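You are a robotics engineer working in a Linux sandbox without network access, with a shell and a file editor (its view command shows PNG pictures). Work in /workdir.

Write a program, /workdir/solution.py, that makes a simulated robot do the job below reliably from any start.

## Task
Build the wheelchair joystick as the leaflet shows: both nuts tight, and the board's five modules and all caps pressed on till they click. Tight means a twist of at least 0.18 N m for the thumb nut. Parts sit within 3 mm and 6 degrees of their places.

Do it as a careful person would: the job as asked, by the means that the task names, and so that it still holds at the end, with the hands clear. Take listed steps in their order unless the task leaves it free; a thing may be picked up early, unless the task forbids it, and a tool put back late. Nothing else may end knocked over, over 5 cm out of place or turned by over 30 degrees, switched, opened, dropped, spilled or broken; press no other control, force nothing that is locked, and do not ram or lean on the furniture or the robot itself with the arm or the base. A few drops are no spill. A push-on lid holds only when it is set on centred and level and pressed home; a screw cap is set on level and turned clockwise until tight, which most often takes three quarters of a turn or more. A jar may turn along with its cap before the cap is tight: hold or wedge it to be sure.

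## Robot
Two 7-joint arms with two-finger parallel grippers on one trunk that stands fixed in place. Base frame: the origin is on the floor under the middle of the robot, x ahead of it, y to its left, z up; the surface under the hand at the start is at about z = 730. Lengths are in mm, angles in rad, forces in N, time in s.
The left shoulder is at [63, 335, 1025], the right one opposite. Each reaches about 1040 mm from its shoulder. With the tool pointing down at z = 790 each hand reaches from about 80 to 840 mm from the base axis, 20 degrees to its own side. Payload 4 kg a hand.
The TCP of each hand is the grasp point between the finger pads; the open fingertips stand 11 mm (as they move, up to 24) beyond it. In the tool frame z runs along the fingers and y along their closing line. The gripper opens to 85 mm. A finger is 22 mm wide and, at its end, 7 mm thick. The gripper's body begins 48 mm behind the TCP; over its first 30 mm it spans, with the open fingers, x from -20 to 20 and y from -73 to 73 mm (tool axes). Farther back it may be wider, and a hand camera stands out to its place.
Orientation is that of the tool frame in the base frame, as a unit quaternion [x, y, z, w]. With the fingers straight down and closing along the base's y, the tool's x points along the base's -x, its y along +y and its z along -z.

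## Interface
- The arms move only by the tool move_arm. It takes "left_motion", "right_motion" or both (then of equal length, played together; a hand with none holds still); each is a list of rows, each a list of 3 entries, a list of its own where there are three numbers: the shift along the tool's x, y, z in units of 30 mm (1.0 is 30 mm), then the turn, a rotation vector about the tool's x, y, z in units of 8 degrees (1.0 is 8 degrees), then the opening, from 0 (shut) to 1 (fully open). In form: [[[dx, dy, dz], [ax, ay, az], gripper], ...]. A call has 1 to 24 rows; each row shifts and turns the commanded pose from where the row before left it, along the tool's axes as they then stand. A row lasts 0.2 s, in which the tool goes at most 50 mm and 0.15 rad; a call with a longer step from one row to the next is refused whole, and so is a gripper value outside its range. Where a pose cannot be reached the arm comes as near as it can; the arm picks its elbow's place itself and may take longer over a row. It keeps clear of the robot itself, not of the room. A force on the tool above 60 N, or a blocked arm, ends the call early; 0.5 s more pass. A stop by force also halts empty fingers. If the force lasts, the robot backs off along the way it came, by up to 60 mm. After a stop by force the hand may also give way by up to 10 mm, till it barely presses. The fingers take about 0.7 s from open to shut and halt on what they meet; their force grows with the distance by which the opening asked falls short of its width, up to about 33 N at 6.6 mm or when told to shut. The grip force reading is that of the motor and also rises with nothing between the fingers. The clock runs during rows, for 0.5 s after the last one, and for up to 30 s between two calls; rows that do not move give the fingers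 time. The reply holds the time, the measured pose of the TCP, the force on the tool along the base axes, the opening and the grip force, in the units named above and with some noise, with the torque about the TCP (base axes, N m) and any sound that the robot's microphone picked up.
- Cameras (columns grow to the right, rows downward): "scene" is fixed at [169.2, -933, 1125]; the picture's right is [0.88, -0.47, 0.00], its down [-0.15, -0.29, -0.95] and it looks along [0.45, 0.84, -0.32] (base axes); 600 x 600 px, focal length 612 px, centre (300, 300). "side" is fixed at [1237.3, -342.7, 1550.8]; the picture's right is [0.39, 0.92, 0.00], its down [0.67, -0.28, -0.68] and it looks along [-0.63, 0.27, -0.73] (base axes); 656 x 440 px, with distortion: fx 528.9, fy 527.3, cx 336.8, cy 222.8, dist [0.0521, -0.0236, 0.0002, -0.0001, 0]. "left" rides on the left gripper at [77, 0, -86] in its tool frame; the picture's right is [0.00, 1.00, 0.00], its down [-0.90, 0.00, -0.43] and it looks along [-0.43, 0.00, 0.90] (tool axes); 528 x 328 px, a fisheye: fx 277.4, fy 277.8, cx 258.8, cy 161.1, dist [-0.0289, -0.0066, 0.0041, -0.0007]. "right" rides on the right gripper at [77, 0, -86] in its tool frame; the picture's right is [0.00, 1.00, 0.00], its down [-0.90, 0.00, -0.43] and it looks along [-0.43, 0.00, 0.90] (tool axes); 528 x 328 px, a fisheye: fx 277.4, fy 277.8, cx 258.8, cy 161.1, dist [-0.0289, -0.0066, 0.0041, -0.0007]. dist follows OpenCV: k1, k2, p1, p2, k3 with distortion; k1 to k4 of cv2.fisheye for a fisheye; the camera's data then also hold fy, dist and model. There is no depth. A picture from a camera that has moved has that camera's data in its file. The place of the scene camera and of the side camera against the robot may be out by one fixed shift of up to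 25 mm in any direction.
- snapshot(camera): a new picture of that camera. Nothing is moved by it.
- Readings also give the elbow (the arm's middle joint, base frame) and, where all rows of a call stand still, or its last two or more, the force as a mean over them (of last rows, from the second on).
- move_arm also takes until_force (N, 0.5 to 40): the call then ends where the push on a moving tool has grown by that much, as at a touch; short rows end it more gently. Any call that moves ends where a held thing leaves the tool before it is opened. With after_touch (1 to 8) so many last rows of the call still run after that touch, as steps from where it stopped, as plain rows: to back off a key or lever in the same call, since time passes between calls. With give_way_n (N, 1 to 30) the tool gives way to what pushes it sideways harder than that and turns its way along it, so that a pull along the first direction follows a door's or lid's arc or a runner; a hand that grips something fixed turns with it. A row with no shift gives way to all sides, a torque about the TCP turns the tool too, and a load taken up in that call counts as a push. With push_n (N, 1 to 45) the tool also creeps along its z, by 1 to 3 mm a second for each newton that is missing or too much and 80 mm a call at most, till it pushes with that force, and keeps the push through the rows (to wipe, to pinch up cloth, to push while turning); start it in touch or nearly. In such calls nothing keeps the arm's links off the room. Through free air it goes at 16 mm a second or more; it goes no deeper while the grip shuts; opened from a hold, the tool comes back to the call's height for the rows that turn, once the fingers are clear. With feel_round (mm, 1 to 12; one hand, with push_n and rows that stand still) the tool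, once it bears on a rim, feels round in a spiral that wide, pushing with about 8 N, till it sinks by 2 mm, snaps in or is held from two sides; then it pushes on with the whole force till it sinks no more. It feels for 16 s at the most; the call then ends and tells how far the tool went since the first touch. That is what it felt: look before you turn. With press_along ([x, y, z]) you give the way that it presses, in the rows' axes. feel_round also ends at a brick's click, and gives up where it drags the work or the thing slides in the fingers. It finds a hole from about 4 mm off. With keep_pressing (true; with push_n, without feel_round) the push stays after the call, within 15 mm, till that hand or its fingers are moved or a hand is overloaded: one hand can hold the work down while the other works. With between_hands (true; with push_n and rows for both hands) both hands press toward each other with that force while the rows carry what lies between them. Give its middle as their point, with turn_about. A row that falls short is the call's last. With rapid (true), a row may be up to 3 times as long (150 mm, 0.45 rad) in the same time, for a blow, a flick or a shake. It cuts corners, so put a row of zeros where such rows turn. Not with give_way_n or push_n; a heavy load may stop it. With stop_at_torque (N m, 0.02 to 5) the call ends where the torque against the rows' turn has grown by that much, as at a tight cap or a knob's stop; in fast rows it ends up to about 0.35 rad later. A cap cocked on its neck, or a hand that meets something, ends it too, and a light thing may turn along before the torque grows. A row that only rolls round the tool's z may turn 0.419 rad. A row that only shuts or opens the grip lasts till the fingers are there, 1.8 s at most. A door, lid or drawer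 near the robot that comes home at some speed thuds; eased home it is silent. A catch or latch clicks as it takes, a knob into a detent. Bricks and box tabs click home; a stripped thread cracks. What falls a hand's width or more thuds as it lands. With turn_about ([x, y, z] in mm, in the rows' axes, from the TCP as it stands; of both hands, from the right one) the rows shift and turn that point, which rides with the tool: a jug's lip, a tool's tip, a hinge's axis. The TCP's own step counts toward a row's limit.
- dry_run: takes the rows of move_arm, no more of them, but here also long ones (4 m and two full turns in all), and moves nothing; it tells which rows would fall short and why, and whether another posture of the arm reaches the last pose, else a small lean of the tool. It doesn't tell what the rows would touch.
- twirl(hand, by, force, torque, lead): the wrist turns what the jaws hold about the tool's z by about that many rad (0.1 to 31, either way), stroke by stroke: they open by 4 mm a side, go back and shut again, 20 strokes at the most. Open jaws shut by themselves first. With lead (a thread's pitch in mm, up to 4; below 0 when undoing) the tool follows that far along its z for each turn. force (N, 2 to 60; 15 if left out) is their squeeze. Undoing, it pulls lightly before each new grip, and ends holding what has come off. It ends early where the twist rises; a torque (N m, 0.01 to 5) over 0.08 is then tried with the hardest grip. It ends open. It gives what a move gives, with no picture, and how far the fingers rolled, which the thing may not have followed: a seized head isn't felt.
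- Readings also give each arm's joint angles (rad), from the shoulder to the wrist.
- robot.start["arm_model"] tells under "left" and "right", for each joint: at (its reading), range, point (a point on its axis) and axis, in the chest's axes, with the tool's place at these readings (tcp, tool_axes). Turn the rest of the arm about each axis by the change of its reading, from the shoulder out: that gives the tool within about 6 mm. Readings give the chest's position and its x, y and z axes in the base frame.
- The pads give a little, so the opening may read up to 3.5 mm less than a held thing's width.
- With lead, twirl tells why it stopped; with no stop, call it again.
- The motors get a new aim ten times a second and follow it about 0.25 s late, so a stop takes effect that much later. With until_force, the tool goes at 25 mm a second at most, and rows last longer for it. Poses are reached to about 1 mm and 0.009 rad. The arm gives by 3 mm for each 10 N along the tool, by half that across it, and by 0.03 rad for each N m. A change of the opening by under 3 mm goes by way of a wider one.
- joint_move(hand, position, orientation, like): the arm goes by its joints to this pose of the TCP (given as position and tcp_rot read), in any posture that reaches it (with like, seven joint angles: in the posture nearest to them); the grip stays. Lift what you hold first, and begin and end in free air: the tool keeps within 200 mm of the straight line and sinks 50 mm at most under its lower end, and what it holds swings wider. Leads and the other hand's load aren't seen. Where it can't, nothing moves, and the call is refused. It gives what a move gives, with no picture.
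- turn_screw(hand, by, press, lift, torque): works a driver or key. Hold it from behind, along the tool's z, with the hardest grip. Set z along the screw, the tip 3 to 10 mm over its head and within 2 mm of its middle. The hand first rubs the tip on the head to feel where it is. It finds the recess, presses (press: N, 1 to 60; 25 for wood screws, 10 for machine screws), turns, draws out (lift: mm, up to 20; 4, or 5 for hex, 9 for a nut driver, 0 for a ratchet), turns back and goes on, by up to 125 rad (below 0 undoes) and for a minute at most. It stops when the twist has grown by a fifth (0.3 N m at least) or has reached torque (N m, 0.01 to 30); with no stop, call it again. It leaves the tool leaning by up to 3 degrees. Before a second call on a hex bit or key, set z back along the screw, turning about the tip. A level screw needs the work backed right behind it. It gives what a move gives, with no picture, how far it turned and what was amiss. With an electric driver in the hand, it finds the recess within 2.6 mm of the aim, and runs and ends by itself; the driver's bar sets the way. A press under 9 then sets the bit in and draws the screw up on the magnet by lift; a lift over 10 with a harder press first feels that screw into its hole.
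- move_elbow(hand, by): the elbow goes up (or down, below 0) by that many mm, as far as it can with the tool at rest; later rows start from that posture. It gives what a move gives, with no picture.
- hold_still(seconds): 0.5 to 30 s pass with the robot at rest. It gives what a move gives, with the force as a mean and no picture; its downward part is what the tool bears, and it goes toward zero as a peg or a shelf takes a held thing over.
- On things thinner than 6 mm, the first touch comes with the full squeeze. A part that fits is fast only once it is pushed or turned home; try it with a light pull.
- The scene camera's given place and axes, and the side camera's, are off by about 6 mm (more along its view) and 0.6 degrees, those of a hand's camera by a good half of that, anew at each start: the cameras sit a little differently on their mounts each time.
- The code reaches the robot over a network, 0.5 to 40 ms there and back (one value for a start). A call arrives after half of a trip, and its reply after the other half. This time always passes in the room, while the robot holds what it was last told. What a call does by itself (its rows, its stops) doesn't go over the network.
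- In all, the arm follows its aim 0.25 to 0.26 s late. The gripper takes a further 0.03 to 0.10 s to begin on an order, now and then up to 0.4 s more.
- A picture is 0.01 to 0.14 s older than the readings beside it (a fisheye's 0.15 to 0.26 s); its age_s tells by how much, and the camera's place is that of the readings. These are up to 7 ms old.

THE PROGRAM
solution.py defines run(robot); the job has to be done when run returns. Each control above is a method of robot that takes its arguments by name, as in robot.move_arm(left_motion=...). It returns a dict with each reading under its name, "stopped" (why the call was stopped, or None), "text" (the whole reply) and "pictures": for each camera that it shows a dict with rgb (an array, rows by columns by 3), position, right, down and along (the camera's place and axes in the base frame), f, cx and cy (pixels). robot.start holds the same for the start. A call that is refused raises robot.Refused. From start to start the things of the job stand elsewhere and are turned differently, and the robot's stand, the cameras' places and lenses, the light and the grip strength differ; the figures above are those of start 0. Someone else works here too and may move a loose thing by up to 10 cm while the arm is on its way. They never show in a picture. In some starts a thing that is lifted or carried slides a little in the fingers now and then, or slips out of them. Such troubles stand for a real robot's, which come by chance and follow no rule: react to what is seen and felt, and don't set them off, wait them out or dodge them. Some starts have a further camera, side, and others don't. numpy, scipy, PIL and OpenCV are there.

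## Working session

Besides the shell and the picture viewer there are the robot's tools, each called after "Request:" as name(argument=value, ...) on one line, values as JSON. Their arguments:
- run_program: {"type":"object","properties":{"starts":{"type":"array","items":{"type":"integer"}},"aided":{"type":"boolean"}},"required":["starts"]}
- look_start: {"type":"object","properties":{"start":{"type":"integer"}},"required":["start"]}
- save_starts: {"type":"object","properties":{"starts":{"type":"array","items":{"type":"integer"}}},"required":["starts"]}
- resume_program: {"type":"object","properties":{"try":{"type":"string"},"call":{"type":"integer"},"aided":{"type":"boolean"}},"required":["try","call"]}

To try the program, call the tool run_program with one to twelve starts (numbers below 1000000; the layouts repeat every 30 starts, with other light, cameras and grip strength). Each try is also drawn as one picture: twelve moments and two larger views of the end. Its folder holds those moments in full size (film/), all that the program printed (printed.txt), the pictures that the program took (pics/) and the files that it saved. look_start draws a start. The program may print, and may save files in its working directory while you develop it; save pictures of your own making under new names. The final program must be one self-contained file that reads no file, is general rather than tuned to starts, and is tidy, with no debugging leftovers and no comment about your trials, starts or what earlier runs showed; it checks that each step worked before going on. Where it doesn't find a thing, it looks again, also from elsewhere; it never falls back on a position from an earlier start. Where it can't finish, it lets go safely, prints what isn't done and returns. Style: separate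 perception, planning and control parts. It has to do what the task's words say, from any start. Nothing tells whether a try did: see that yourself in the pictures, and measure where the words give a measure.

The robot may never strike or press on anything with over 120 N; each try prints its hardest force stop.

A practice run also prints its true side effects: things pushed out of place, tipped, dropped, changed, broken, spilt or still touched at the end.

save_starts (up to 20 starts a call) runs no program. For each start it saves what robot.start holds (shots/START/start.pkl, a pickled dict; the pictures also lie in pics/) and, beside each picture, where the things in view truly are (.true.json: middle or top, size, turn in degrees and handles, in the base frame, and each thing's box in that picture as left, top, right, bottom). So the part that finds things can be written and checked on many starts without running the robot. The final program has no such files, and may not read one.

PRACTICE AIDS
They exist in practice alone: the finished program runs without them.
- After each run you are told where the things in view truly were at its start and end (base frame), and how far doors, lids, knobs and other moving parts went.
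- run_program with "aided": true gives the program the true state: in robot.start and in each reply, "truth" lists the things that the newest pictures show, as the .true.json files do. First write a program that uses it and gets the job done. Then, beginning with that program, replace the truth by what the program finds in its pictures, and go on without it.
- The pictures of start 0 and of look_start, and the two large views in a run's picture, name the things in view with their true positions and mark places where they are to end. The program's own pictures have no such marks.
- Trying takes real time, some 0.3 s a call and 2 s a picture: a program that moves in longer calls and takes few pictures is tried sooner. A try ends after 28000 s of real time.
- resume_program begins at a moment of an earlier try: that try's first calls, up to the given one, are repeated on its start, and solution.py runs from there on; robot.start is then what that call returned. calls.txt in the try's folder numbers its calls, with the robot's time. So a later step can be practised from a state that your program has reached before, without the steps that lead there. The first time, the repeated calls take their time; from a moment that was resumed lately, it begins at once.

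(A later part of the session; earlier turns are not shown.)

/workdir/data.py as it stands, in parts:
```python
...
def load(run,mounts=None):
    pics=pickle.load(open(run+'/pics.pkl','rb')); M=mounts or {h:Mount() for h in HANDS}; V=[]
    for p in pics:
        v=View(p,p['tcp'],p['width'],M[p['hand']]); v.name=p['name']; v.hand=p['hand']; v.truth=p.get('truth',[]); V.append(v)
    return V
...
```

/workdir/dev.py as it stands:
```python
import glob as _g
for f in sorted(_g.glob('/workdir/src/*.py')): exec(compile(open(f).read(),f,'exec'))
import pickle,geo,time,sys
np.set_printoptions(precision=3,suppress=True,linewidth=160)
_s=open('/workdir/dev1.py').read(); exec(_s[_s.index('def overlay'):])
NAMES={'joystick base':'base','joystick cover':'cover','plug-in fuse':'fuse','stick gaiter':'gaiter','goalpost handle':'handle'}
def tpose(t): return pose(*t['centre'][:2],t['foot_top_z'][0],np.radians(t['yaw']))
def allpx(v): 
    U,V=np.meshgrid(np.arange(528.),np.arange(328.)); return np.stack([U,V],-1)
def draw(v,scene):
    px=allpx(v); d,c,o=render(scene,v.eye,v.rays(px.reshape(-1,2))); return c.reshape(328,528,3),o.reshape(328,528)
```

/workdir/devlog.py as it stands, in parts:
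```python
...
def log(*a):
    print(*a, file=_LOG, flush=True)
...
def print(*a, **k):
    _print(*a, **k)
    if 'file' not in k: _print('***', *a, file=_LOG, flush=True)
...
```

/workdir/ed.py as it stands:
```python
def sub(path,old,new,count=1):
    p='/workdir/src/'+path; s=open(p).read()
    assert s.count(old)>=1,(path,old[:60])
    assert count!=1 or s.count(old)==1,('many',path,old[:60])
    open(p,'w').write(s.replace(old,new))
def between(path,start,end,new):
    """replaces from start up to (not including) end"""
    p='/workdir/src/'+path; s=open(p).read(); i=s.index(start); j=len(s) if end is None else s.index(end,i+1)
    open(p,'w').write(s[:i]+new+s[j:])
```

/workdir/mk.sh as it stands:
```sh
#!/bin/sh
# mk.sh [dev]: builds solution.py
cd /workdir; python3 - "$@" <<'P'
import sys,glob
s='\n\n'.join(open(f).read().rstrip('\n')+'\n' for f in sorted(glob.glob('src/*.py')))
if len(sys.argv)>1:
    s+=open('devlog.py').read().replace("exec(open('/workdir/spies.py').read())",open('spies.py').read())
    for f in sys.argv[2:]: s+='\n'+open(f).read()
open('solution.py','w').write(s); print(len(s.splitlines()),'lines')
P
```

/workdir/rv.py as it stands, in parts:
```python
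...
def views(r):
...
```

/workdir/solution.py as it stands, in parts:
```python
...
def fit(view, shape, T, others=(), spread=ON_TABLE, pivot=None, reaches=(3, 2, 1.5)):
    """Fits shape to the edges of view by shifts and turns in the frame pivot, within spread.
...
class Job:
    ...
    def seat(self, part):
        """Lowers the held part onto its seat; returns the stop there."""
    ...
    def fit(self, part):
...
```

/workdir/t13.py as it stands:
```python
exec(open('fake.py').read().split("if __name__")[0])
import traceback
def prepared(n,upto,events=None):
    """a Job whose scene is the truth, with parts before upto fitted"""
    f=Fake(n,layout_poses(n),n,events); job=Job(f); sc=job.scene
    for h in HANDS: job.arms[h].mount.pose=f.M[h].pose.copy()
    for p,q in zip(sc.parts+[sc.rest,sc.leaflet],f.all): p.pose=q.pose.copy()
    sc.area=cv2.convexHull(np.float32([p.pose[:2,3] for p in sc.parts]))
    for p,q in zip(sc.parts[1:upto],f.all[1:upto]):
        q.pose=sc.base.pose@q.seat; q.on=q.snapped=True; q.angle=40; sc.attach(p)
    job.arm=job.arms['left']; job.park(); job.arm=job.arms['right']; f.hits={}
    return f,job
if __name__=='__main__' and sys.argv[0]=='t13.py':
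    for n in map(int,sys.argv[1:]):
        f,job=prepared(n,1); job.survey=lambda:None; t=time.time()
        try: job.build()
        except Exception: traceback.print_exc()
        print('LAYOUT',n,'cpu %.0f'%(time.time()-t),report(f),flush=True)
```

Request:
run_program(starts=[3,4,5,6], aided=true)

```text
start 3: the program ran to its end; ended at 1384 s after 729 calls; force stops 0; side effects: none; picture: runs/013_start3/film.png
truly, at the start (base frame, mm): joystick base middle [654.0, -46.0, 760.0], turned -92.0 degrees; stick unit middle [522.0, 3.0, 777.0], turned 4.0 degrees; centring cone middle [489.0, -67.0, 736.0], turned -153.0 degrees; stick gaiter middle [497.0, -234.0, 745.0], turned 173.0 degrees; gaiter ring middle [762.0, -70.0, 735.0], turned 56.0 degrees; goalpost handle middle [863.0, -379.0, 748.0], turned -172.0 degrees; circuit board middle [635.0, 256.0, 748.0], turned -103.0 degrees; joystick cover middle [824.0, 221.0, 752.0], turned -168.0 degrees; handle cap middle [507.0, -123.0, 739.0], turned -109.0 degrees; plug-in fuse middle [469.0, 154.0, 739.0], turned -142.0 degrees; radio module middle [647.0, 372.0, 740.0], turned 142.0 degrees; buzzer middle [504.0, 255.0, 738.0], turned -99.0 degrees; relay middle [635.0, 125.0, 739.0], turned -54.0 degrees; display middle [554.0, 260.0, 744.0], turned -156.0 degrees; thumb nut middle [649.0, -219.0, 737.0], turned -174.0 degrees; thumb nut middle [784.0, -546.0, 737.0], turned 39.0 degrees
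truly, at the end (base frame, mm): joystick base middle [651.0, -44.0, 760.0], turned -92.0 degrees; stick unit middle [653.0, 11.0, 787.0], turned -2.0 degrees; centring cone middle [653.0, 10.0, 768.0], turned -140.0 degrees; stick gaiter middle [497.0, -234.0, 745.0], turned 173.0 degrees; gaiter ring middle [762.0, -70.0, 735.0], turned 56.0 degrees; goalpost handle middle [863.0, -379.0, 748.0], turned -172.0 degrees; circuit board middle [651.0, -76.0, 752.0], turned -92.0 degrees; joystick cover middle [651.0, -45.0, 762.0], turned -92.0 degrees; handle cap middle [507.0, -123.0, 739.0], turned -109.0 degrees; plug-in fuse middle [650.0, -112.0, 761.0], turned -92.0 degrees; radio module middle [650.0, -127.0, 762.0], turned -91.0 degrees; buzzer middle [651.0, -91.0, 759.0], turned -116.0 degrees; relay middle [651.0, -66.0, 761.0], turned -91.0 degrees; display middle [652.0, -40.0, 765.0], turned 88.0 degrees; thumb nut middle [654.0, 58.0, 785.0], turned 133.0 degrees; thumb nut middle [649.0, -146.0, 785.0], turned 33.0 degrees
Fitted the stick unit.
Fitted the centring cone.
Fitted the circuit board.
Fitted the buzzer.
Fitted the fuse.
Setback: the radio module did not go onto its seat.
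Setback: the radio module is not between the fingers.
Setback: the radio module is not between the fingers.
Fitted the radio module.
Fitted the display.
Fitted the relay.
Fitted the cover.
Fitted the first thumb nut.
Fitted the second thumb nut.
Fitted the blue cap.
Setback: the red cap slipped out of the fingers.
Setback: the red cap was not found.
Setback: the red cap was not found.
Setback: the red cap was not found.
Setback: the red cap was not found.
Setback: the red cap was not found.
Setback: the red cap was not found.
Setback: the red cap was not found.
Setback: the red cap was not found.
Stopped: the red cap could not be fitted.
time 1384 calls 729 pics 150 cpu 172

start 4: the program ran to its end; ended at 636 s after 271 calls; force stops 0; side effects: none; picture: runs/013_start4/film.png
truly, at the start (base frame, mm): joystick base middle [583.0, -76.0, 760.0], turned 59.0 degrees; stick unit middle [432.0, -78.0, 777.0], turned -35.0 degrees; centring cone middle [469.0, 268.0, 736.0], turned -170.0 degrees; stick gaiter middle [762.0, -279.0, 745.0], turned -91.0 degrees; gaiter ring middle [704.0, -360.0, 735.0], turned 61.0 degrees; goalpost handle middle [875.0, -296.0, 748.0], turned 120.0 degrees; circuit board middle [609.0, 274.0, 748.0], turned -77.0 degrees; joystick cover middle [841.0, 285.0, 752.0], turned 15.0 degrees; handle cap middle [753.0, 8.0, 739.0], turned -14.0 degrees; plug-in fuse middle [397.0, 166.0, 739.0], turned -18.0 degrees; radio module middle [614.0, 387.0, 740.0], turned 34.0 degrees; buzzer middle [563.0, 105.0, 738.0], turned 117.0 degrees; relay middle [613.0, 174.0, 739.0], turned -39.0 degrees; display middle [659.0, 395.0, 744.0], turned 125.0 degrees; thumb nut middle [439.0, -17.0, 737.0], turned 50.0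 degrees; thumb nut middle [654.0, -239.0, 737.0], turned 26.0 degrees
truly, at the end (base frame, mm): joystick base middle [577.0, -75.0, 760.0], turned 61.0 degrees; stick unit middle [551.0, -123.0, 787.0], turned -29.0 degrees; centring cone middle [551.0, -122.0, 768.0], turned 161.0 degrees; stick gaiter middle [762.0, -279.0, 745.0], turned -91.0 degrees; gaiter ring middle [704.0, -360.0, 735.0], turned 61.0 degrees; goalpost handle middle [875.0, -296.0, 748.0], turned 120.0 degrees; circuit board middle [593.0, -48.0, 752.0], turned 61.0 degrees; joystick cover middle [576.0, -76.0, 762.0], turned 61.0 degrees; handle cap middle [753.0, 8.0, 739.0], turned -14.0 degrees; plug-in fuse middle [610.0, -16.0, 761.0], turned 61.0 degrees; radio module middle [618.0, -3.0, 762.0], turned 61.0 degrees; buzzer middle [600.0, -35.0, 759.0], turned 102.0 degrees; relay middle [588.0, -57.0, 761.0], turned -119.0 degrees; display middle [575.0, -79.0, 765.0], turned 60.0 degrees; thumb nut middle [439.0, -17.0, 737.0], turned 50.0 degrees; thumb nut middle [627.0, 14.0, 785.0], turned 48.0 degrees
Fitted the stick unit.
Fitted the centring cone.
Fitted the circuit board.
Fitted the buzzer.
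Fitted the fuse.
Fitted the radio module.
Fitted the display.
Fitted the relay.
Fitted the cover.
Stopped: the first thumb nut did not get tight.
time 636 calls 271 pics 53 cpu 91

start 5: the program ran to its end; ended at 352 s after 206 calls; force stops 0; side effects: none; picture: runs/013_start5/film.png
truly, at the start (base frame, mm): joystick base middle [503.0, 45.0, 760.0], turned -109.0 degrees; stick unit middle [392.0, 36.0, 777.0], turned 30.0 degrees; centring cone middle [632.0, -2.0, 736.0], turned -41.0 degrees; stick gaiter middle [661.0, -302.0, 745.0], turned 9.0 degrees; gaiter ring middle [576.0, -166.0, 735.0], turned 99.0 degrees; goalpost handle middle [571.0, -361.0, 748.0], turned -112.0 degrees; circuit board middle [523.0, 250.0, 748.0], turned -102.0 degrees; joystick cover middle [694.0, 273.0, 752.0], turned -89.0 degrees; handle cap middle [376.0, -243.0, 739.0], turned -107.0 degrees; plug-in fuse middle [541.0, 492.0, 739.0], turned 177.0 degrees; radio module middle [735.0, 87.0, 740.0], turned -99.0 degrees; buzzer middle [789.0, 280.0, 738.0], turned -32.0 degrees; relay middle [520.0, 401.0, 739.0], turned -50.0 degrees; display middle [411.0, 342.0, 744.0], turned 21.0 degrees; thumb nut middle [553.0, -256.0, 737.0], turned -118.0 degrees; thumb nut middle [744.0, -77.0, 737.0], turned -78.0 degrees
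truly, at the end (base frame, mm): joystick base middle [503.0, 45.0, 760.0], turned -109.0 degrees; stick unit middle [522.0, 97.0, 787.0], turned 71.0 degrees; centring cone middle [521.0, 97.0, 768.0], turned -31.0 degrees; stick gaiter middle [661.0, -302.0, 745.0], turned 9.0 degrees; gaiter ring middle [576.0, -166.0, 735.0], turned 99.0 degrees; goalpost handle middle [571.0, -361.0, 748.0], turned -112.0 degrees; circuit board middle [492.0, 16.0, 752.0], turned -109.0 degrees; joystick cover middle [694.0, 273.0, 752.0], turned -89.0 degrees; handle cap middle [376.0, -243.0, 739.0], turned -107.0 degrees; plug-in fuse middle [481.0, -19.0, 761.0], turned 71.0 degrees; radio module middle [735.0, 87.0, 740.0], turned -99.0 degrees; buzzer middle [488.0, 1.0, 759.0], turned -35.0 degrees; relay middle [520.0, 401.0, 739.0], turned -50.0 degrees; display middle [411.0, 342.0, 744.0], turned 21.0 degrees; thumb nut middle [553.0, -256.0, 737.0], turned -118.0 degrees; thumb nut middle [744.0, -77.0, 737.0], turned -78.0 degrees
Fitted the stick unit.
Fitted the centring cone.
Fitted the circuit board.
Fitted the buzzer.
Fitted the fuse.
Setback: the radio module has been moved.
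Setback: the radio module has been moved.
Setback: the radio module has been moved.
Setback: the radio module has been moved.
Setback: the radio module has been moved.
Setback: the radio module has been moved.
Setback: the radio module has been moved.
Setback: the radio module has been moved.
Setback: the radio module has been moved.
Stopped: the radio module could not be fitted.
time 352 calls 206 pics 51 cpu 87

start 6: the program ran to its end; ended at 397 s after 216 calls; force stops 0; side effects: none; picture: runs/013_start6/film.png
truly, at the start (base frame, mm): joystick base middle [515.0, -170.0, 760.0], turned -82.0 degrees; stick unit middle [459.0, 226.0, 777.0], turned 12.0 degrees; centring cone middle [396.0, -119.0, 736.0], turned 6.0 degrees; stick gaiter middle [408.0, -274.0, 745.0], turned -173.0 degrees; gaiter ring middle [400.0, -182.0, 735.0], turned -99.0 degrees; goalpost handle middle [475.0, -468.0, 748.0], turned 87.0 degrees; circuit board middle [516.0, 81.0, 748.0], turned -82.0 degrees; joystick cover middle [657.0, 137.0, 752.0], turned -87.0 degrees; handle cap middle [550.0, -335.0, 739.0], turned 5.0 degrees; plug-in fuse middle [376.0, -47.0, 739.0], turned 67.0 degrees; radio module middle [453.0, 278.0, 740.0], turned -94.0 degrees; buzzer middle [566.0, 255.0, 738.0], turned -70.0 degrees; relay middle [746.0, 162.0, 739.0], turned -114.0 degrees; display middle [399.0, 24.0, 744.0], turned 67.0 degrees; thumb nut middle [669.0, -628.0, 737.0], turned 97.0 degrees; thumb nut middle [633.0, -263.0, 737.0], turned 37.0 degrees
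truly, at the end (base frame, mm): joystick base middle [512.0, -171.0, 760.0], turned -84.0 degrees; stick unit middle [506.0, -116.0, 787.0], turned 6.0 degrees; centring cone middle [505.0, -116.0, 768.0], turned 13.0 degrees; stick gaiter middle [408.0, -274.0, 745.0], turned -173.0 degrees; gaiter ring middle [400.0, -182.0, 735.0], turned -99.0 degrees; goalpost handle middle [475.0, -468.0, 748.0], turned 87.0 degrees; circuit board middle [515.0, -202.0, 752.0], turned -84.0 degrees; joystick cover middle [657.0, 137.0, 752.0], turned -87.0 degrees; handle cap middle [550.0, -335.0, 739.0], turned 5.0 degrees; plug-in fuse middle [519.0, -238.0, 761.0], turned 96.0 degrees; radio module middle [568.0, -99.0, 740.0], turned -5.0 degrees; buzzer middle [517.0, -217.0, 759.0], turned -79.0 degrees; relay middle [746.0, 162.0, 739.0], turned -114.0 degrees; display middle [399.0, 24.0, 744.0], turned 67.0 degrees; thumb nut middle [669.0, -628.0, 737.0], turned 97.0 degrees; thumb nut middle [633.0, -263.0, 737.0], turned 37.0 degrees
Fitted the stick unit.
Fitted the centring cone.
Fitted the circuit board.
Fitted the buzzer.
Fitted the fuse.
Setback: the radio module is not between the fingers.
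Setback: the radio module is not between the fingers.
Setback: the radio module is not between the fingers.
Setback: the radio module is not between the fingers.
Setback: the radio module is not between the fingers.
Setback: the radio module is not between the fingers.
Setback: the radio module is not between the fingers.
Setback: the radio module is not between the fingers.
Stopped: the radio module could not be fitted.
time 397 calls 216 pics 52 cpu 82
```

```bash
cd /workdir
cat > lg.sh <<'E'
#!/bin/sh
# lg.sh RUN_START from to : compact log between two patterns / line numbers
f=runs/$(echo $1 | sed 's/_/_start/')/log.txt
sed -n "$2,$3p" $f | sed -e 's/STOP stopped in row \([0-9]*\) ([a-z]* hand): the force on the tool changed by as much as was asked[^|]*lies o[a-z ]*/TOUCH\1 /; s/ cpu [0-9.]*$//; s/ lean 0.0//; s/  */ /g; s/until_force/uf/; s/fit.seat.//' | cut -c1-${4:-190}
E
chmod +x lg.sh; ./lg.sh 013_3 '/Fitted the fuse/' '/Setback: the radio module did/' 260| grep -v "pick\.\|set_down\|review\|plan_tr"
```

```text
*** Fitted the fuse.
 > locate radio module [647.1 371.9 730.0] yaw 142.4 moved [-6.2 -3.6] TRUE radio module [647 372] z730 yaw 142 tilt 0
 > still_there radio module True score 0.71 off [1.0 -0.5]
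 > locate radio module [590.6 40.2 730.0] yaw -7.1 moved [0.3 0.1] TRUE radio module [590 40] z730 yaw -8 tilt 0
 > still_there radio module True score 0.68 off [-0.1 1.1]
#184 t376 r aim.travel.move r17 p[649.5 -150.1 841.4] e[-0.2 0.2 -0.9] y-1.59 w18.3 F[0.2 -0.2 0.2] Tz-0.03 
#185 t376 PIC 40 right aim.look
 > locate base [652.8 -44.7 730.0] yaw -91.3 moved [0.4 0.3] TRUE joystick base [652 -45] z730 yaw -91 tilt 0
 > measure_hold radio module shift [-0.3 0.0 -0.7] turn [-0.0 2.7 0.0] share 0.49
 > measure_seat radio module off [0.18 -0.05 0.00] [650.9 -128.3 751.1] yaw -91.2
#186 t378 r travel.move r6 p[651.9 -124.5 804.0] e[1.0 0.4 -0.7] y-1.59 w18.3 F[0.0 -0.0 -0.8] Tz0.00 
#187 t379 r settle.move r3 p[651.3 -125.4 805.3] e[0.4 -0.5 0.6] y-1.59 w18.3 F[-0.1 0.2 -0.1] Tz-0.01 
#188 t380 r settle.move r3 p[650.3 -124.6 804.1] e[-0.6 0.3 -0.6] y-1.60 w18.3 F[0.1 -0.0 0.0] Tz-0.01 
#189 t382 r advance r7 uf=2.5 p[651.5 -124.8 794.1] e[0.6 0.1 6.7] y-1.59 w18.3 F[0.2 -0.8 1.1] Tz-0.02 TOUCH6 's line, as far along as t 
#190 t390 r feel_in r2 push_n=8 feel_round=5 p[648.5 -131.0 788.1] e[-2.4 -6.1 0.7] y-1.59 w18.3 F[-1.0 -0.3 7.1] Tz0.02 STOP stopped in row 2 (right hand): it sank and bears again, or is held from two sides; the commanded pose is now the measured one 
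#191 t392 r withdraw.move r6 p[648.6 -130.2 831.1] e[0.2 0.5 -1.0] y-1.59 w18.3 F[-0.1 -0.1 0.1] Tz-0.02 
#192 t394 r aim.travel.move r6 p[650.0 -150.3 839.8] e[-0.4 -0.3 0.5] y-1.60 w18.3 F[-0.1 0.1 0.2] Tz0.02 
#193 t394 PIC 41 right aim.look
 > locate base [652.6 -45.7 730.0] yaw -91.8 moved [-0.2 -1.1] TRUE joystick base [652 -45] z730 yaw -91 tilt 0
 > measure_hold radio module shift [-0.2 0.0 -1.0] turn [-0.0 2.7 0.0] share 0.45
 > measure_seat radio module off [-0.23 -0.05 0.00] [649.9 -129.0 751.1] yaw -91.9
#194 t396 r travel.move r6 p[649.3 -126.2 805.1] e[-0.7 -0.6 0.4] y-1.60 w18.3 F[0.0 0.0 -0.3] Tz-0.02 
#195 t397 r settle.move r3 p[649.8 -125.2 805.1] e[-0.2 0.4 0.4] y-1.60 w18.3 F[0.1 -0.2 0.2] Tz0.01 
#196 t399 r advance r8 uf=2.5 p[651.1 -125.1 794.2] e[1.1 0.5 6.8] y-1.60 w18.3 F[0.0 -0.2 0.5] Tz-0.01 TOUCH7 's line, as far along as t 
#197 t406 r feel_in r2 push_n=8 feel_round=5 p[648.2 -131.1 788.2] e[-1.8 -5.5 0.8] y-1.60 w18.3 F[-0.7 0.3 7.2] Tz0.02 STOP stopped in row 2 (right hand): it sank and bears again, or is held from two sides; the commanded pose is now the measured one 
#198 t408 r withdraw.move r6 p[649.3 -131.3 830.3] e[0.9 -0.6 -0.6] y-1.60 w18.3 F[0.1 -0.1 0.1] Tz-0.01 
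#199 t410 r aim.travel.move r6 p[648.8 -150.7 839.4] e[-0.4 0.3 0.1] y-1.60 w18.3 F[-0.1 -0.1 -0.1] Tz0.03 
#200 t410 PIC 42 right aim.look
 > locate base [652.7 -46.0 730.0] yaw -91.2 moved [0.1 -0.2] TRUE joystick base [652 -45] z730 yaw -91 tilt 0
 > measure_hold radio module shift [-0.3 0.0 -0.9] turn [-0.0 2.7 0.0] share 0.46
 > measure_seat radio module off [-0.13 -0.08 0.00] [650.8 -129.3 751.1] yaw -91.2
#201 t412 r travel.move r6 p[650.5 -126.3 804.4] e[-0.4 -0.4 -0.3] y-1.59 w18.3 F[-0.3 0.2 -0.6] Tz0.00 
#202 t413 r settle.move r3 p[651.2 -125.6 805.1] e[0.3 0.3 0.4] y-1.59 w18.3 F[0.1 -0.2 0.0] Tz-0.02 
#203 t415 r advance r8 uf=2.5 p[650.9 -125.5 794.3] e[-0.0 0.4 6.9] y-1.59 w18.3 F[0.4 0.4 -0.5] Tz-0.03 TOUCH7 's line, as far along as t 
#204 t423 r feel_in r2 push_n=8 feel_round=5 p[652.3 -133.8 788.1] e[1.4 -7.9 0.7] y-1.59 w18.3 F[-1.5 -0.1 7.2] Tz0.00 STOP stopped in row 2 (right hand): it sank and bears again, or is held from two sides; the commanded pose is now the measured one 
#205 t425 r withdraw.move r6 p[652.3 -134.0 830.8] e[-0.2 -0.3 -1.0] y-1.59 w18.3 F[-0.3 0.1 0.2] Tz0.00 
*** Setback: the radio module did not go onto its seat.
```

```bash
cd /workdir; ./lg.sh 013_4 '/Fitted the cover/' '/Stopped/' 230 | grep -v "pick\.\|set_down\|review\|plan_tr" | head -44
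```

```text
*** Fitted the cover.
 > locate first thumb nut [653.8 -239.4 730.0] yaw 0.0 moved [-0.6 0.8] TRUE thumb nut [654 -239] z730 yaw 26 tilt 0
 > still_there first thumb nut True score 0.92 off [0.3 -0.4]
#225 t452 r aim.travel.move r14 p[627.2 -18.0 828.9] e[-0.7 -1.1 -0.5] y-1.55 w25.8 F[0.2 -0.3 -0.2] Tz0.03 
#226 t452 PIC 52 right aim.look
 > locate base [576.3 -75.5 730.0] yaw 60.6 moved [-2.1 0.4] TRUE joystick base [577 -75] z730 yaw 61 tilt 0
 > measure_hold first thumb nut shift [-0.5 0.1 0.5] turn [0.0 -0.3 -0.0] share 0.87
 > measure_seat first thumb nut off [0.00 0.00 0.00] [626.5 13.4 777.5] yaw 60.6
#227 t454 r travel.move r6 p[626.0 13.3 827.6] e[-0.5 -0.3 -0.3] y-1.56 w25.8 F[-0.2 -0.1 -0.3] Tz0.03 
#228 t455 r settle.move r3 p[626.9 13.4 827.8] e[0.4 -0.2 -0.1] y-1.56 w25.8 F[-0.3 0.0 0.0] Tz0.03 
#229 t457 r settle.move r3 p[625.8 13.4 828.0] e[-0.7 -0.2 0.1] y-1.56 w25.8 F[0.2 -0.1 -0.1] Tz0.03 
#230 t459 r advance r5 uf=2.5 p[626.2 14.1 815.5] e[-0.3 0.5 -0.9] y-1.57 w25.8 F[0.1 0.6 -0.4] Tz-0.01 TOUCH5 's line, as far along as t 
#231 t468 r feel_in r2 push_n=8 feel_round=5 p[623.7 14.7 811.2] e[-2.8 1.1 -5.2] y-1.56 w25.4 F[-0.2 0.5 7.2] Tz0.01 STOP stopped in row 2 (right hand): it sank and bears again, or is held from two sides; the commanded pose is no
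#232 t469 r fit.screw_down.let_go.set_opening r2 p[623.7 14.7 811.1] e[-2.8 1.1 -5.3] y-1.56 w33.5 F[0.2 0.1 -0.1] Tz-0.02 
 > plan_stroke 3.30
#233 t472 r fit.screw_down.travel.move r13 p[626.5 13.7 806.1] e[0.0 0.1 -0.3] y-0.33 w33.5 F[-0.1 -0.2 0.0] Tz-0.01 
#234 t477 r fit.screw_down.turn r10 stop_at_torque=0.1 p[625.5 13.5 804.9] e[-1.0 -0.1 -1.5] y2.65 w25.0 F[-4.1 -1.9 0.2] Tz0.05 
#235 t481 r fit.screw_down.turn r10 p[627.5 14.2 806.6] e[1.0 0.6 0.2] y-0.32 w33.8 F[-0.7 -0.5 -0.3] Tz0.03 
#236 t485 r fit.screw_down.turn r10 stop_at_torque=0.1 p[625.6 13.7 805.5] e[-0.9 0.1 -0.9] y2.65 w25.4 F[-4.5 -3.0 0.1] Tz0.03 
#237 t489 r fit.screw_down.turn r10 p[626.6 13.6 806.3] e[0.1 -0.0 -0.1] y-0.32 w33.7 F[-0.6 -0.5 -1.1] Tz-0.03 
#238 t493 r fit.screw_down.turn r10 stop_at_torque=0.1 p[626.8 13.5 805.2] e[0.3 -0.1 -1.2] y2.66 w25.4 F[-1.3 -1.7 -0.3] Tz0.03 
#239 t497 r fit.screw_down.turn r10 p[627.1 13.8 805.2] e[0.6 0.2 -1.2] y-0.32 w34.0 F[-0.6 -0.6 0.5] Tz0.02 
#240 t501 r fit.screw_down.turn r10 stop_at_torque=0.1 p[626.4 13.9 804.6] e[-0.1 0.3 -1.8] y2.66 w25.2 F[-2.1 -2.3 0.1] Tz0.03 
#241 t504 r fit.screw_down.turn r10 p[627.5 13.3 806.1] e[1.0 -0.3 -0.3] y-0.32 w34.2 F[0.2 0.0 1.4] Tz0.03 
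#242 t508 r fit.screw_down.turn r10 stop_at_torque=0.1 p[626.5 13.4 805.9] e[0.0 -0.2 -0.5] y2.66 w25.0 F[0.6 -1.6 -0.5] Tz-0.04 
#243 t512 r fit.screw_down.turn r10 p[626.9 13.6 806.4] e[0.4 -0.0 0.0] y-0.32 w34.1 F[-0.4 -0.2 -0.6] Tz0.01 
#244 t517 r fit.screw_down.turn r10 stop_at_torque=0.1 p[626.7 13.3 805.9] e[0.2 -0.3 -0.5] y2.66 w25.3 F[-0.7 -0.6 -0.3] Tz0.02 
#245 t520 r fit.screw_down.turn r10 p[627.4 11.9 807.7] e[0.9 -1.7 1.3] y-0.33 w34.0 F[-0.1 0.6 -0.1] Tz0.00 
#246 t524 r fit.screw_down.turn r10 stop_at_torque=0.1 p[625.9 13.8 807.4] e[-0.6 0.2 1.0] y2.65 w25.3 F[-1.3 -0.6 -0.6] Tz-0.03 
#247 t529 r fit.screw_down.turn r10 p[626.3 13.7 807.1] e[-0.2 0.1 0.7] y-0.33 w33.8 F[0.2 0.7 0.6] Tz0.02 
#248 t533 r fit.screw_down.turn r10 stop_at_torque=0.1 p[626.1 13.6 806.4] e[-0.4 -0.0 0.0] y2.64 w25.2 F[-2.4 -2.4 -0.3] Tz0.04 
#249 t537 r fit.screw_down.turn r10 p[626.6 14.0 806.7] e[0.1 0.4 0.3] y-0.32 w34.1 F[-0.3 -1.4 -0.1] Tz0.00 
#250 t540 r fit.screw_down.turn r10 stop_at_torque=0.1 p[626.5 13.3 806.3] e[0.0 -0.3 -0.1] y2.65 w25.2 F[1.0 -1.2 0.2] Tz-0.01 
#251 t544 r fit.screw_down.turn r10 p[626.5 13.8 807.2] e[0.0 0.2 0.8] y-0.32 w33.8 F[0.2 0.5 -0.5] Tz-0.01 
#252 t548 r fit.screw_down.turn r10 stop_at_torque=0.1 p[625.7 14.3 806.6] e[-0.8 0.7 0.2] y2.66 w25.2 F[0.7 -1.5 1.1] Tz0.05 
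#253 t552 r fit.screw_down.turn r10 p[625.9 14.1 805.9] e[-0.6 0.5 -0.5] y-0.33 w33.9 F[-0.1 0.9 0.4] Tz0.01 
#254 t556 r fit.screw_down.turn r10 stop_at_torque=0.1 p[625.9 13.6 806.9] e[-0.6 -0.0 0.5] y2.65 w25.1 F[-0.8 -0.4 0.2] Tz0.01 
#255 t560 r fit.screw_down.turn r10 p[626.2 13.8 805.9] e[-0.3 0.2 -0.5] y-0.33 w33.8 F[-0.3 0.0 0.6] Tz0.01 
#256 t563 r fit.screw_down.turn r10 stop_at_torque=0.1 p[625.3 14.6 806.5] e[-1.2 1.0 0.1] y2.65 w26.1 F[-1.4 -2.1 1.6] Tz-0.04 
#257 t567 r fit.screw_down.turn r10 p[626.6 13.0 806.7] e[0.1 -0.6 0.3] y-0.32 w33.3 F[-0.8 -0.3 -1.0] Tz-0.01 
#258 t572 r fit.screw_down.turn r10 stop_at_torque=0.1 p[626.6 13.8 806.5] e[0.1 0.2 0.1] y2.66 w25.6 F[-0.4 -3.5 0.0] Tz0.02 
#259 t576 r fit.screw_down.turn r10 p[625.9 13.6 807.3] e[-0.6 -0.0 0.9] y-0.33 w33.1 F[-1.0 0.3 0.1] Tz0.00 
#260 t582 r fit.screw_down.turn r10 stop_at_torque=0.1 p[626.6 13.8 806.2] e[0.1 0.2 -0.2] y2.66 w25.8 F[-1.9 -2.5 1.1] Tz0.04 
#261 t586 r fit.screw_down.turn r10 p[625.8 13.6 806.0] e[-0.7 -0.0 -0.4] y-0.33 w33.0 F[0.8 -0.3 0.8] Tz0.00 
```

```bash
cd /workdir; grep -n "radio" runs/013_start5/log.txt | sed -n 1,8p | cut -c1-170; grep -n "radio" runs/013_start6/log.txt | sed -n 1,16p | cut -c1-170; grep -B1 "locate radio" runs/013_start5/log.txt | grep PIC | head -2;  grep -B1 "still_there radio" runs/013_start6/log.txt | grep PIC | head -4; ./lg.sh 013_3 '/Fitted the blue/' '/Setback: the red cap was/' 170 | grep -v "review" | head -40
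```

```text
194:   > plan_transfer radio module right cost 1.6 open 32.0 ferry to [567 -15] cpu 0.7
199:   > locate radio module None moved   cpu 0.4
201:*** Setback: the radio module has been moved.
208:        radio module [735.6 85.9 730.0] yaw 77.7 lean 0.0 TRUE radio module [735 87] z730 yaw -99 tilt 0 cpu 0.2
209:   > plan_transfer radio module right cost 1.6 open 32.0 ferry to [567 -15] cpu 0.6
213:   > locate radio module None moved   cpu 0.4
215:*** Setback: the radio module has been moved.
222:        radio module [735.7 86.7 730.0] yaw 77.7 lean 0.0 TRUE radio module [735 87] z730 yaw -99 tilt 0 cpu 0.1
191:   > plan_transfer radio module left cost 0.0 open 32.0 ferry to [567 -101] cpu 1.3
196:   > locate radio module [452.3 277.6 730.0] yaw 85.5 lean 0.0 moved [-4.9 3.2] TRUE radio module [453 278] z730 yaw -94 tilt 0 cpu 0.4
198:   > plan_transfer radio module left cost 0.0 open 32.0 ferry to [567 -100] cpu 1.3
203:   > still_there radio module True score 0.57 off [0.6 -0.9] cpu 0.2
211:   > plan_transfer radio module right cost 0.0 open 32.0  cpu 0.1
216:   > locate radio module [567.9 -99.0 730.0] yaw 176.3 lean 0.0 moved [-1.3 0.2] TRUE radio module [568 -99] z730 yaw -5 tilt 0 cpu 0.4
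218:   > plan_transfer radio module right cost 0.0 open 32.0  cpu 0.1
223:   > still_there radio module False score 0.69 off [3.3 -4.4] cpu 0.2
224:*** Setback: the radio module is not between the fingers.
227:   > plan_transfer radio module right cost 0.0 open 32.0  cpu 0.1
230:   > locate radio module [568.2 -99.2 730.0] yaw 176.4 lean 0.0 moved [0.3 -0.2] TRUE radio module [568 -99] z730 yaw -5 tilt 0 cpu 0.4
232:   > plan_transfer radio module right cost 0.0 open 32.0  cpu 0.1
237:   > still_there radio module False score 0.68 off [3.5 4.6] cpu 0.2
238:*** Setback: the radio module is not between the fingers.
241:   > plan_transfer radio module right cost 0.0 open 32.0  cpu 0.1
244:   > locate radio module [568.1 -99.3 730.0] yaw 176.3 lean 0.0 moved [-0.1 -0.1] TRUE radio module [568 -99] z730 yaw -5 tilt 0 cpu 0.4
#142 t276 PIC 34 right pick.look
#150 t286 PIC 36 right pick.look
#145 t306 PIC 35 left pick.look
#160 t333 PIC 37 right pick.look
#168 t342 PIC 39 right pick.look
#176 t351 PIC 41 right pick.look
*** Fitted the blue cap.
 > plan_transfer red cap right cost 0.0 open 31.8 
#552 t1066 r pick.travel.move r1 p[664.5 -83.3 864.5] e[-0.1 0.0 -0.2] y-2.38 w31.7 F[-0.3 -0.1 -0.3] Tz-0.03 
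#553 t1069 r pick.travel.move r10 p[631.0 -312.4 817.3] e[-0.0 1.7 0.7] y-1.84 w31.7 F[0.1 0.1 -0.8] Tz-0.01 
#554 t1069 PIC 83 right pick.look
 > locate red cap [630.7 -313.0 730.0] yaw 0.0 moved [-0.3 1.1] TRUE stick gaiter [497 -234] z730 yaw 173 tilt 0
 > plan_transfer red cap right cost 0.0 open 31.8 
#555 t1071 r pick.travel.move r6 p[630.6 -313.6 771.4] e[-0.1 -0.6 -0.2] y-1.83 w31.7 F[-0.2 0.0 -0.8] Tz0.00 
#556 t1072 r pick.advance r3 uf=4 p[630.5 -312.9 759.6] e[-0.2 0.1 -0.0] y-1.83 w31.7 F[-0.6 0.5 1.2] Tz0.01 
#557 t1074 r pick.move r4 p[630.9 -312.9 756.9] e[0.2 0.1 0.3] y-1.83 w31.7 F[0.3 0.1 0.1] Tz0.00 
#558 t1074 PIC 84 right pick.look
 > still_there red cap True score 0.93 off [-0.1 -0.7]
#559 t1075 r pick.set_opening r2 p[630.9 -312.9 756.9] e[0.2 0.1 0.3] y-1.83 w17.7 F[0.2 -0.3 -0.1] Tz-0.04 
#560 t1076 r pick.move r2 p[631.0 -312.6 779.2] e[0.1 0.3 0.3] y-1.83 w17.7 F[0.4 -0.7 -0.3] Tz-0.01 
#561 t1080 r aim.travel.move r14 p[665.0 -136.2 835.0] e[0.7 -1.4 -2.0] y-1.60 w13.1 F[0.2 0.2 -0.0] Tz0.01 
#562 t1080 PIC 85 right aim.look
 > locate base [651.4 -45.1 730.0] yaw -91.9 moved [0.3 -1.5] TRUE joystick base [651 -44] z730 yaw -92 tilt 0
 > measure_hold red cap shift [-0.1 0.0 -0.1] turn [0.0 0.1 -0.0] share 0.04
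 > measure_seat red cap off [-0.06 -0.23 0.00] [664.1 -109.5 778.5] yaw -91.9
#563 t1082 r travel.move r6 p[664.1 -109.0 819.7] e[0.0 0.2 0.4] y-1.60 w13.1 F[-0.4 0.0 -0.3] Tz0.01 
#564 t1084 r settle.move r3 p[664.2 -109.0 820.0] e[0.1 0.2 0.7] y-1.60 w13.1 F[-0.2 -0.2 0.1] Tz0.01 
#565 t1085 r settle.move r3 p[664.4 -108.9 819.0] e[0.3 0.3 -0.3] y-1.61 w13.1 F[0.4 0.2 -0.3] Tz0.01 
#566 t1086 r advance r4 uf=2.5 p[663.8 -109.5 809.1] e[-0.3 -0.3 -0.3] y-1.60 w13.1 F[-1.3 -0.1 -0.8] Tz0.03 
#567 t1087 r advance r7 uf=2 p[663.9 -109.3 807.9] e[-0.2 -0.1 6.5] y-1.61 w13.1 F[0.0 0.4 1.0] Tz0.01 TOUCH3 's line, as far along as t 
#568 t1104 r feel_in r2 push_n=8 feel_round=5 p[655.2 -100.5 802.3] e[-8.9 8.7 0.9] y-1.62 w12.4 F[-0.5 -0.7 7.7] Tz-0.04 
*** Setback: the red cap slipped out of the fingers.
#569 t1106 r recover.set_opening r1 p[653.8 -100.4 802.2] e[-10.3 8.8 0.8] y-1.62 w22.1 F[-3.0 -1.3 1.3] Tz-0.11 
#570 t1108 r recover.withdraw.move r5 p[655.2 -102.5 827.2] e[1.5 -2.4 -5.0] y-1.62 w20.1 F[-0.1 -0.1 0.2] Tz-0.01 
#571 t1109 r seek.travel.move r2 p[655.8 -102.3 853.0] e[0.6 0.2 0.1] y-1.62 w20.5 F[-0.2 0.1 0.6] Tz-0.02 
#572 t1111 r seek.travel.move r8 p[654.6 -100.4 929.8] e[-0.6 0.1 -0.2] y-2.10 w85.3 F[0.1 -0.1 0.1] Tz0.03 
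#573 t1111 PIC 86 right seek.look
 > search 
 red cap None 
#574 t1116 r seek.travel.move r24 p[654.9 -100.1 929.4] e[-0.3 0.4 -0.6] y1.58 w85.3 F[-0.2 0.2 0.2] Tz0.01 
#575 t1116 PIC 87 right seek.look
 > search 
 red cap None 
#576 t1121 r seek.park.travel.move r20 p[398.7 -518.8 980.8] e[-1.3 1.2 0.8] y-2.20 w85.3 F[-0.2 0.4 0.7] Tz0.01 
#577 t1124 r seek.overview.travel.move r10 p[540.6 -420.7 1060.1] e[0.6 -0.7 0.1] y-1.58 w85.3 F[0.4 0.2 0.1] Tz-0.02 
#578 t1124 PIC 88 right seek.overview.look
```

```bash
cd /workdir; grep -n "tighten" runs/013_start3/log.txt | wc -l;  ./lg.sh 013_3 '/Fitted the cover/' '/Fitted the second/' 230 | grep -B2 "tighten" | cut -c1-150 | sed 's/fit.screw_down.//' | head -70
```

```text
54
#393 t804 r turn r10 stop_at_torque=0.1 p[649.4 -147.2 807.1] e[-0.4 -0.4 0.8] y2.68 w25.7 F[-1.7 -2.0 0.6] Tz-0.03 STOP stopped in row
#394 t807 r turn r9 p[649.8 -147.3 807.0] e[0.0 -0.5 0.7] y-0.57 w34.0 F[0.1 -0.9 0.4] Tz0.01 
#395 t808 r tighten.move r3 p[648.6 -147.2 805.6] e[-1.2 -0.4 -0.7] y-0.58 w34.0 F[-0.1 0.2 -0.3] Tz0.04 
#396 t810 r tighten.turn r4 p[648.7 -147.0 805.8] e[-1.1 -0.2 -0.5] y-0.63 w26.0 F[0.4 0.3 0.2] Tz0.06 
#397 t811 r tighten.turn r3 p[648.7 -147.0 805.8] e[-1.1 -0.2 -0.5] y-0.69 w26.0 F[0.2 -0.4 0.2] Tz0.18 
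#398 t812 r tighten.turn r3 p[648.7 -147.0 805.8] e[-1.1 -0.2 -0.5] y-0.75 w26.0 F[0.4 0.1 0.1] Tz0.24 
#399 t813 r tighten.twist r1 p[648.7 -147.0 805.8] e[-1.1 -0.2 -0.5] y-0.75 w26.0 F[0.4 0.1 0.6] Tz0.12 
#400 t814 r tighten.twist r1 p[648.7 -147.0 805.8] e[-1.1 -0.2 -0.5] y-0.75 w26.0 F[0.2 -0.0 0.2] Tz0.01 
#401 t814 r tighten.twist r1 p[648.7 -147.0 805.8] e[-1.1 -0.2 -0.5] y-0.75 w26.0 F[0.3 0.3 0.6] Tz0.21 
#402 t816 r tighten.turn r3 p[648.7 -147.0 805.7] e[-1.1 -0.2 -0.6] y-0.81 w26.0 F[0.4 -0.1 0.1] Tz0.10 
#403 t817 r tighten.turn r3 p[648.6 -146.9 805.7] e[-1.2 -0.1 -0.6] y-0.87 w26.0 F[0.1 -0.2 0.1] Tz0.22 
#404 t817 r tighten.twist r1 p[648.6 -146.9 805.7] e[-1.2 -0.1 -0.6] y-0.87 w26.0 F[-0.1 -0.2 0.2] Tz0.21 
#405 t818 r tighten.twist r1 p[648.6 -146.9 805.7] e[-1.2 -0.1 -0.6] y-0.87 w26.0 F[0.3 0.2 0.5] Tz0.12 
#406 t819 r tighten.twist r1 p[648.6 -146.9 805.7] e[-1.2 -0.1 -0.6] y-0.87 w26.0 F[-0.2 0.2 0.5] Tz0.11 
#407 t820 r tighten.turn r3 p[648.9 -147.1 805.6] e[-0.9 -0.3 -0.7] y-0.93 w26.0 F[-1.8 -1.8 0.8] Tz0.18 
#408 t821 r tighten.turn r3 p[649.1 -147.4 805.5] e[-0.7 -0.6 -0.8] y-0.99 w26.0 F[-2.2 -2.5 0.6] Tz0.13 
#409 t822 r tighten.turn r3 p[648.7 -146.9 805.5] e[-1.1 -0.1 -0.8] y-1.05 w25.6 F[0.1 -0.3 0.2] Tz0.08 
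#410 t823 r tighten.turn r3 p[648.7 -146.4 805.6] e[-1.1 0.4 -0.7] y-1.11 w25.0 F[-0.1 0.1 0.1] Tz0.09 
#411 t824 r tighten.turn r3 p[648.8 -146.4 805.6] e[-1.0 0.4 -0.7] y-1.17 w25.0 F[-1.3 0.7 -0.0] Tz0.24 
#412 t825 r tighten.twist r1 p[648.8 -146.4 805.6] e[-1.0 0.4 -0.7] y-1.17 w25.0 F[-2.1 1.4 0.3] Tz0.15 
#413 t826 r tighten.twist r1 p[648.8 -146.4 805.6] e[-1.0 0.4 -0.7] y-1.17 w25.0 F[-2.6 1.5 1.0] Tz0.07 
#414 t826 r tighten.twist r1 p[648.8 -146.5 805.6] e[-1.0 0.3 -0.7] y-1.17 w25.0 F[-2.5 1.4 0.5] Tz0.09 
#415 t828 r tighten.turn r3 p[649.0 -146.9 805.5] e[-0.8 -0.1 -0.8] y-1.23 w25.0 F[-0.0 -0.2 0.1] Tz0.27 
#416 t828 r tighten.twist r1 p[648.9 -146.8 805.5] e[-0.9 0.0 -0.8] y-1.23 w25.0 F[0.0 -0.6 0.6] Tz0.17 
#417 t829 r tighten.twist r1 p[648.9 -146.8 805.5] e[-0.9 0.0 -0.8] y-1.23 w25.0 F[0.2 -1.1 0.5] Tz0.20 
#418 t830 r tighten.twist r1 p[648.9 -146.8 805.5] e[-0.9 0.0 -0.8] y-1.23 w25.0 F[-0.0 -1.3 0.6] Tz0.06 
#419 t831 r tighten.turn r3 p[648.8 -146.7 805.5] e[-1.0 0.1 -0.8] y-1.28 w25.0 F[-0.1 -0.3 0.4] Tz0.25 
#420 t831 r tighten.twist r1 p[648.8 -146.7 805.5] e[-1.0 0.1 -0.8] y-1.29 w25.0 F[-0.3 0.3 0.6] Tz0.14 
#421 t832 r tighten.twist r1 p[648.8 -146.7 805.5] e[-1.0 0.1 -0.8] y-1.29 w25.0 F[-0.1 0.1 0.4] Tz0.20 
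#422 t833 r tighten.twist r1 p[648.8 -146.7 805.5] e[-1.0 0.1 -0.8] y-1.29 w25.0 F[-0.6 0.6 0.6] Tz0.20 
#423 t834 r tighten.turn r3 p[648.8 -146.9 805.5] e[-1.0 -0.1 -0.8] y-1.34 w25.7 F[-1.5 0.3 0.3] Tz0.36 
#424 t835 r tighten.twist r1 p[648.8 -146.9 805.5] e[-1.0 -0.1 -0.8] y-1.34 w25.7 F[-2.3 0.7 0.5] Tz0.22 
#425 t835 r tighten.twist r1 p[648.8 -146.9 805.5] e[-1.0 -0.1 -0.8] y-1.35 w25.7 F[-2.6 0.9 0.1] Tz0.26 
#426 t836 r tighten.twist r1 p[648.8 -146.9 805.5] e[-1.0 -0.1 -0.8] y-1.35 w25.7 F[-2.4 1.0 0.1] Tz0.24 
#427 t837 r tighten.set_opening r2 p[649.2 -146.8 805.7] e[-0.6 0.0 -0.6] y-1.36 w34.2 F[-0.3 0.2 -0.2] Tz-0.01 
#428 t839 r tighten.move r8 p[650.1 -146.4 806.5] e[0.3 0.4 0.2] y-0.58 w34.2 F[-0.1 0.3 -0.2] Tz0.02 
--
#507 t1011 l turn r6 stop_at_torque=0.1 p[654.5 56.3 805.5] e[0.5 0.4 -0.6] y1.82 w25.4 F[1.3 -0.1 0.4] Tz-0.01 STOP stopped in row 4 (
#508 t1012 l turn r3 p[654.6 57.9 805.6] e[0.6 2.0 -0.5] y2.46 w34.1 F[-0.2 -0.4 0.1] Tz-0.02 
#509 t1013 l tighten.move r3 p[653.9 55.3 806.1] e[-0.1 -0.6 -0.0] y2.46 w34.1 F[-0.2 -0.3 -0.0] Tz0.00 
#510 t1015 l tighten.turn r4 p[654.5 57.3 806.5] e[0.5 1.4 0.4] y2.40 w25.1 F[2.0 1.9 -0.4] Tz0.11 
#511 t1016 l tighten.turn r3 p[654.3 57.3 806.4] e[0.3 1.4 0.3] y2.34 w25.1 F[2.4 2.0 -0.1] Tz0.14 
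#512 t1017 l tighten.turn r3 p[654.2 57.5 806.5] e[0.2 1.6 0.4] y2.28 w25.1 F[2.0 1.9 0.1] Tz0.11 
#513 t1018 l tighten.turn r3 p[654.2 57.3 806.5] e[0.2 1.4 0.4] y2.22 w25.1 F[1.4 3.1 0.3] Tz0.08 
#514 t1020 l tighten.turn r3 p[654.1 57.4 806.4] e[0.1 1.5 0.3] y2.17 w25.1 F[2.7 1.8 0.2] Tz0.21 
#515 t1021 l tighten.turn r3 p[654.1 57.3 806.4] e[0.1 1.4 0.3] y2.11 w25.1 F[2.6 2.5 0.4] Tz0.35 
#516 t1021 l tighten.twist r1 p[654.1 57.3 806.4] e[0.1 1.4 0.3] y2.11 w25.1 F[3.2 2.1 0.1] Tz0.15 
#517 t1022 l tighten.twist r1 p[654.1 57.2 806.4] e[0.1 1.3 0.3] y2.11 w25.1 F[3.3 2.1 0.2] Tz0.12 
#518 t1023 l tighten.twist r1 p[654.1 57.2 806.4] e[0.1 1.3 0.3] y2.10 w25.1 F[3.1 2.1 -0.0] Tz0.14 
#519 t1024 l tighten.turn r3 p[654.0 57.4 806.3] e[0.0 1.5 0.2] y2.05 w25.1 F[2.4 1.6 0.6] Tz0.26 
#520 t1024 l tighten.twist r1 p[654.0 57.4 806.3] e[0.0 1.5 0.2] y2.05 w25.1 F[2.6 2.1 0.5] Tz0.34 
#521 t1025 l tighten.twist r1 p[654.0 57.4 806.3] e[0.0 1.5 0.2] y2.04 w25.1 F[2.4 1.7 0.2] Tz0.21 
#522 t1026 l tighten.twist r1 p[654.0 57.4 806.3] e[0.0 1.5 0.2] y2.04 w25.1 F[2.7 2.3 0.3] Tz0.14 
#523 t1027 l tighten.turn r3 p[654.0 57.3 806.3] e[0.0 1.4 0.2] y1.99 w25.8 F[2.6 2.1 0.6] Tz0.41 
#524 t1028 l tighten.twist r1 p[654.0 57.3 806.4] e[0.0 1.4 0.3] y1.98 w25.8 F[3.1 1.8 0.4] Tz0.40 
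#525 t1028 l tighten.twist r1 p[654.0 57.3 806.4] e[0.0 1.4 0.3] y1.98 w25.8 F[3.4 1.8 0.1] Tz0.21 
#526 t1029 l tighten.twist r1 p[654.0 57.3 806.4] e[0.0 1.4 0.3] y1.98 w25.8 F[3.7 2.0 -0.2] Tz0.15 
#527 t1031 l tighten.set_opening r2 p[654.0 57.2 806.3] e[0.0 1.3 0.2] y1.98 w33.4 F[0.2 0.3 0.2] Tz-0.01 
#528 t1032 l tighten.move r6 p[653.7 53.9 806.1] e[-0.3 -2.0 -0.0] y2.45 w33.4 F[0.2 -0.3 -0.1] Tz0.01 
```

```bash
cd /workdir; python3 rv.py 013_3:84,85,86,87 013_5:34,36 013_6:35,37,39; python3 - <<'E'
import pickle
f=open('/workdir/runs/013_start3/moves.pkl','rb'); M=[]
while True:
    try: M.append(pickle.load(f))
    except EOFError: break
m=[m for m in M if 'twist' in m['where']][0]; print(m['rep']['text'][:900]); print(m['rep'].keys())
E
```

```text
t: 813.0
left_position: [399.1, 520.2, 980.1]
left_tcp_rot: [0.891, -0.454, -0.002, 0.003]
left_wrist_force: [-0.1, 0.4, -0.3]
left_mean force: [0.23, 0.1, 0.07]
left_wrist_torque: [0.0, 0.01, -0.01]
left_gripper_width: 74.6
left_grip_force: 0.0
left_joint angles: [-0.764, 0.286, -0.323, 1.763, 0.101, 1.115, 1.351]
left_elbow: [139.4, 414.3, 1427.9]
right_position: [648.7, -147.0, 805.8]
right_tcp_rot: [0.367, 0.93, 0.001, -0.001]
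right_wrist_force: [0.0, 0.6, -0.5]
right_mean force: [0.43, 0.15, 0.56]
right_wrist_torque: [-0.22, 0.15, 0.12]
right_gripper_width: 26.0
right_grip_force: 40.6
right_joint angles: [-0.065, 1.136, -0.918, 1.11, 0.853, 1.258, 1.614]
right_elbow: [438.4, -365.7, 1204.1]
right joints allow a turn about the tool's z of: [5.585, -1.571]
chest position: [0.2, -0.1, 1024.7]
chest axes: [[1.0, 0.0, 0.0], [0.0, 1.0, 0.0], [0.0, 0.0, 1.0]]
dict_keys(['stopped', 'text', 't', 'left_position', 'left_tcp_rot', 'left_wrist_force', 'left_mean force', 'left_wrist_torque', 'left_gripper_width', 'left_grip_force', 'left_joint angles', 'left_elbow', 'right_position', 'right_tcp_rot', 'right_wrist_force', 'right_mean force', 'right_wrist_torque', 'right_gripper_width', 'right_grip_force', 'right_joint angles', 'right_elbow', "right joints allow a turn about the tool's z of", 'chest position', 'chest axes', 'truth'])
```

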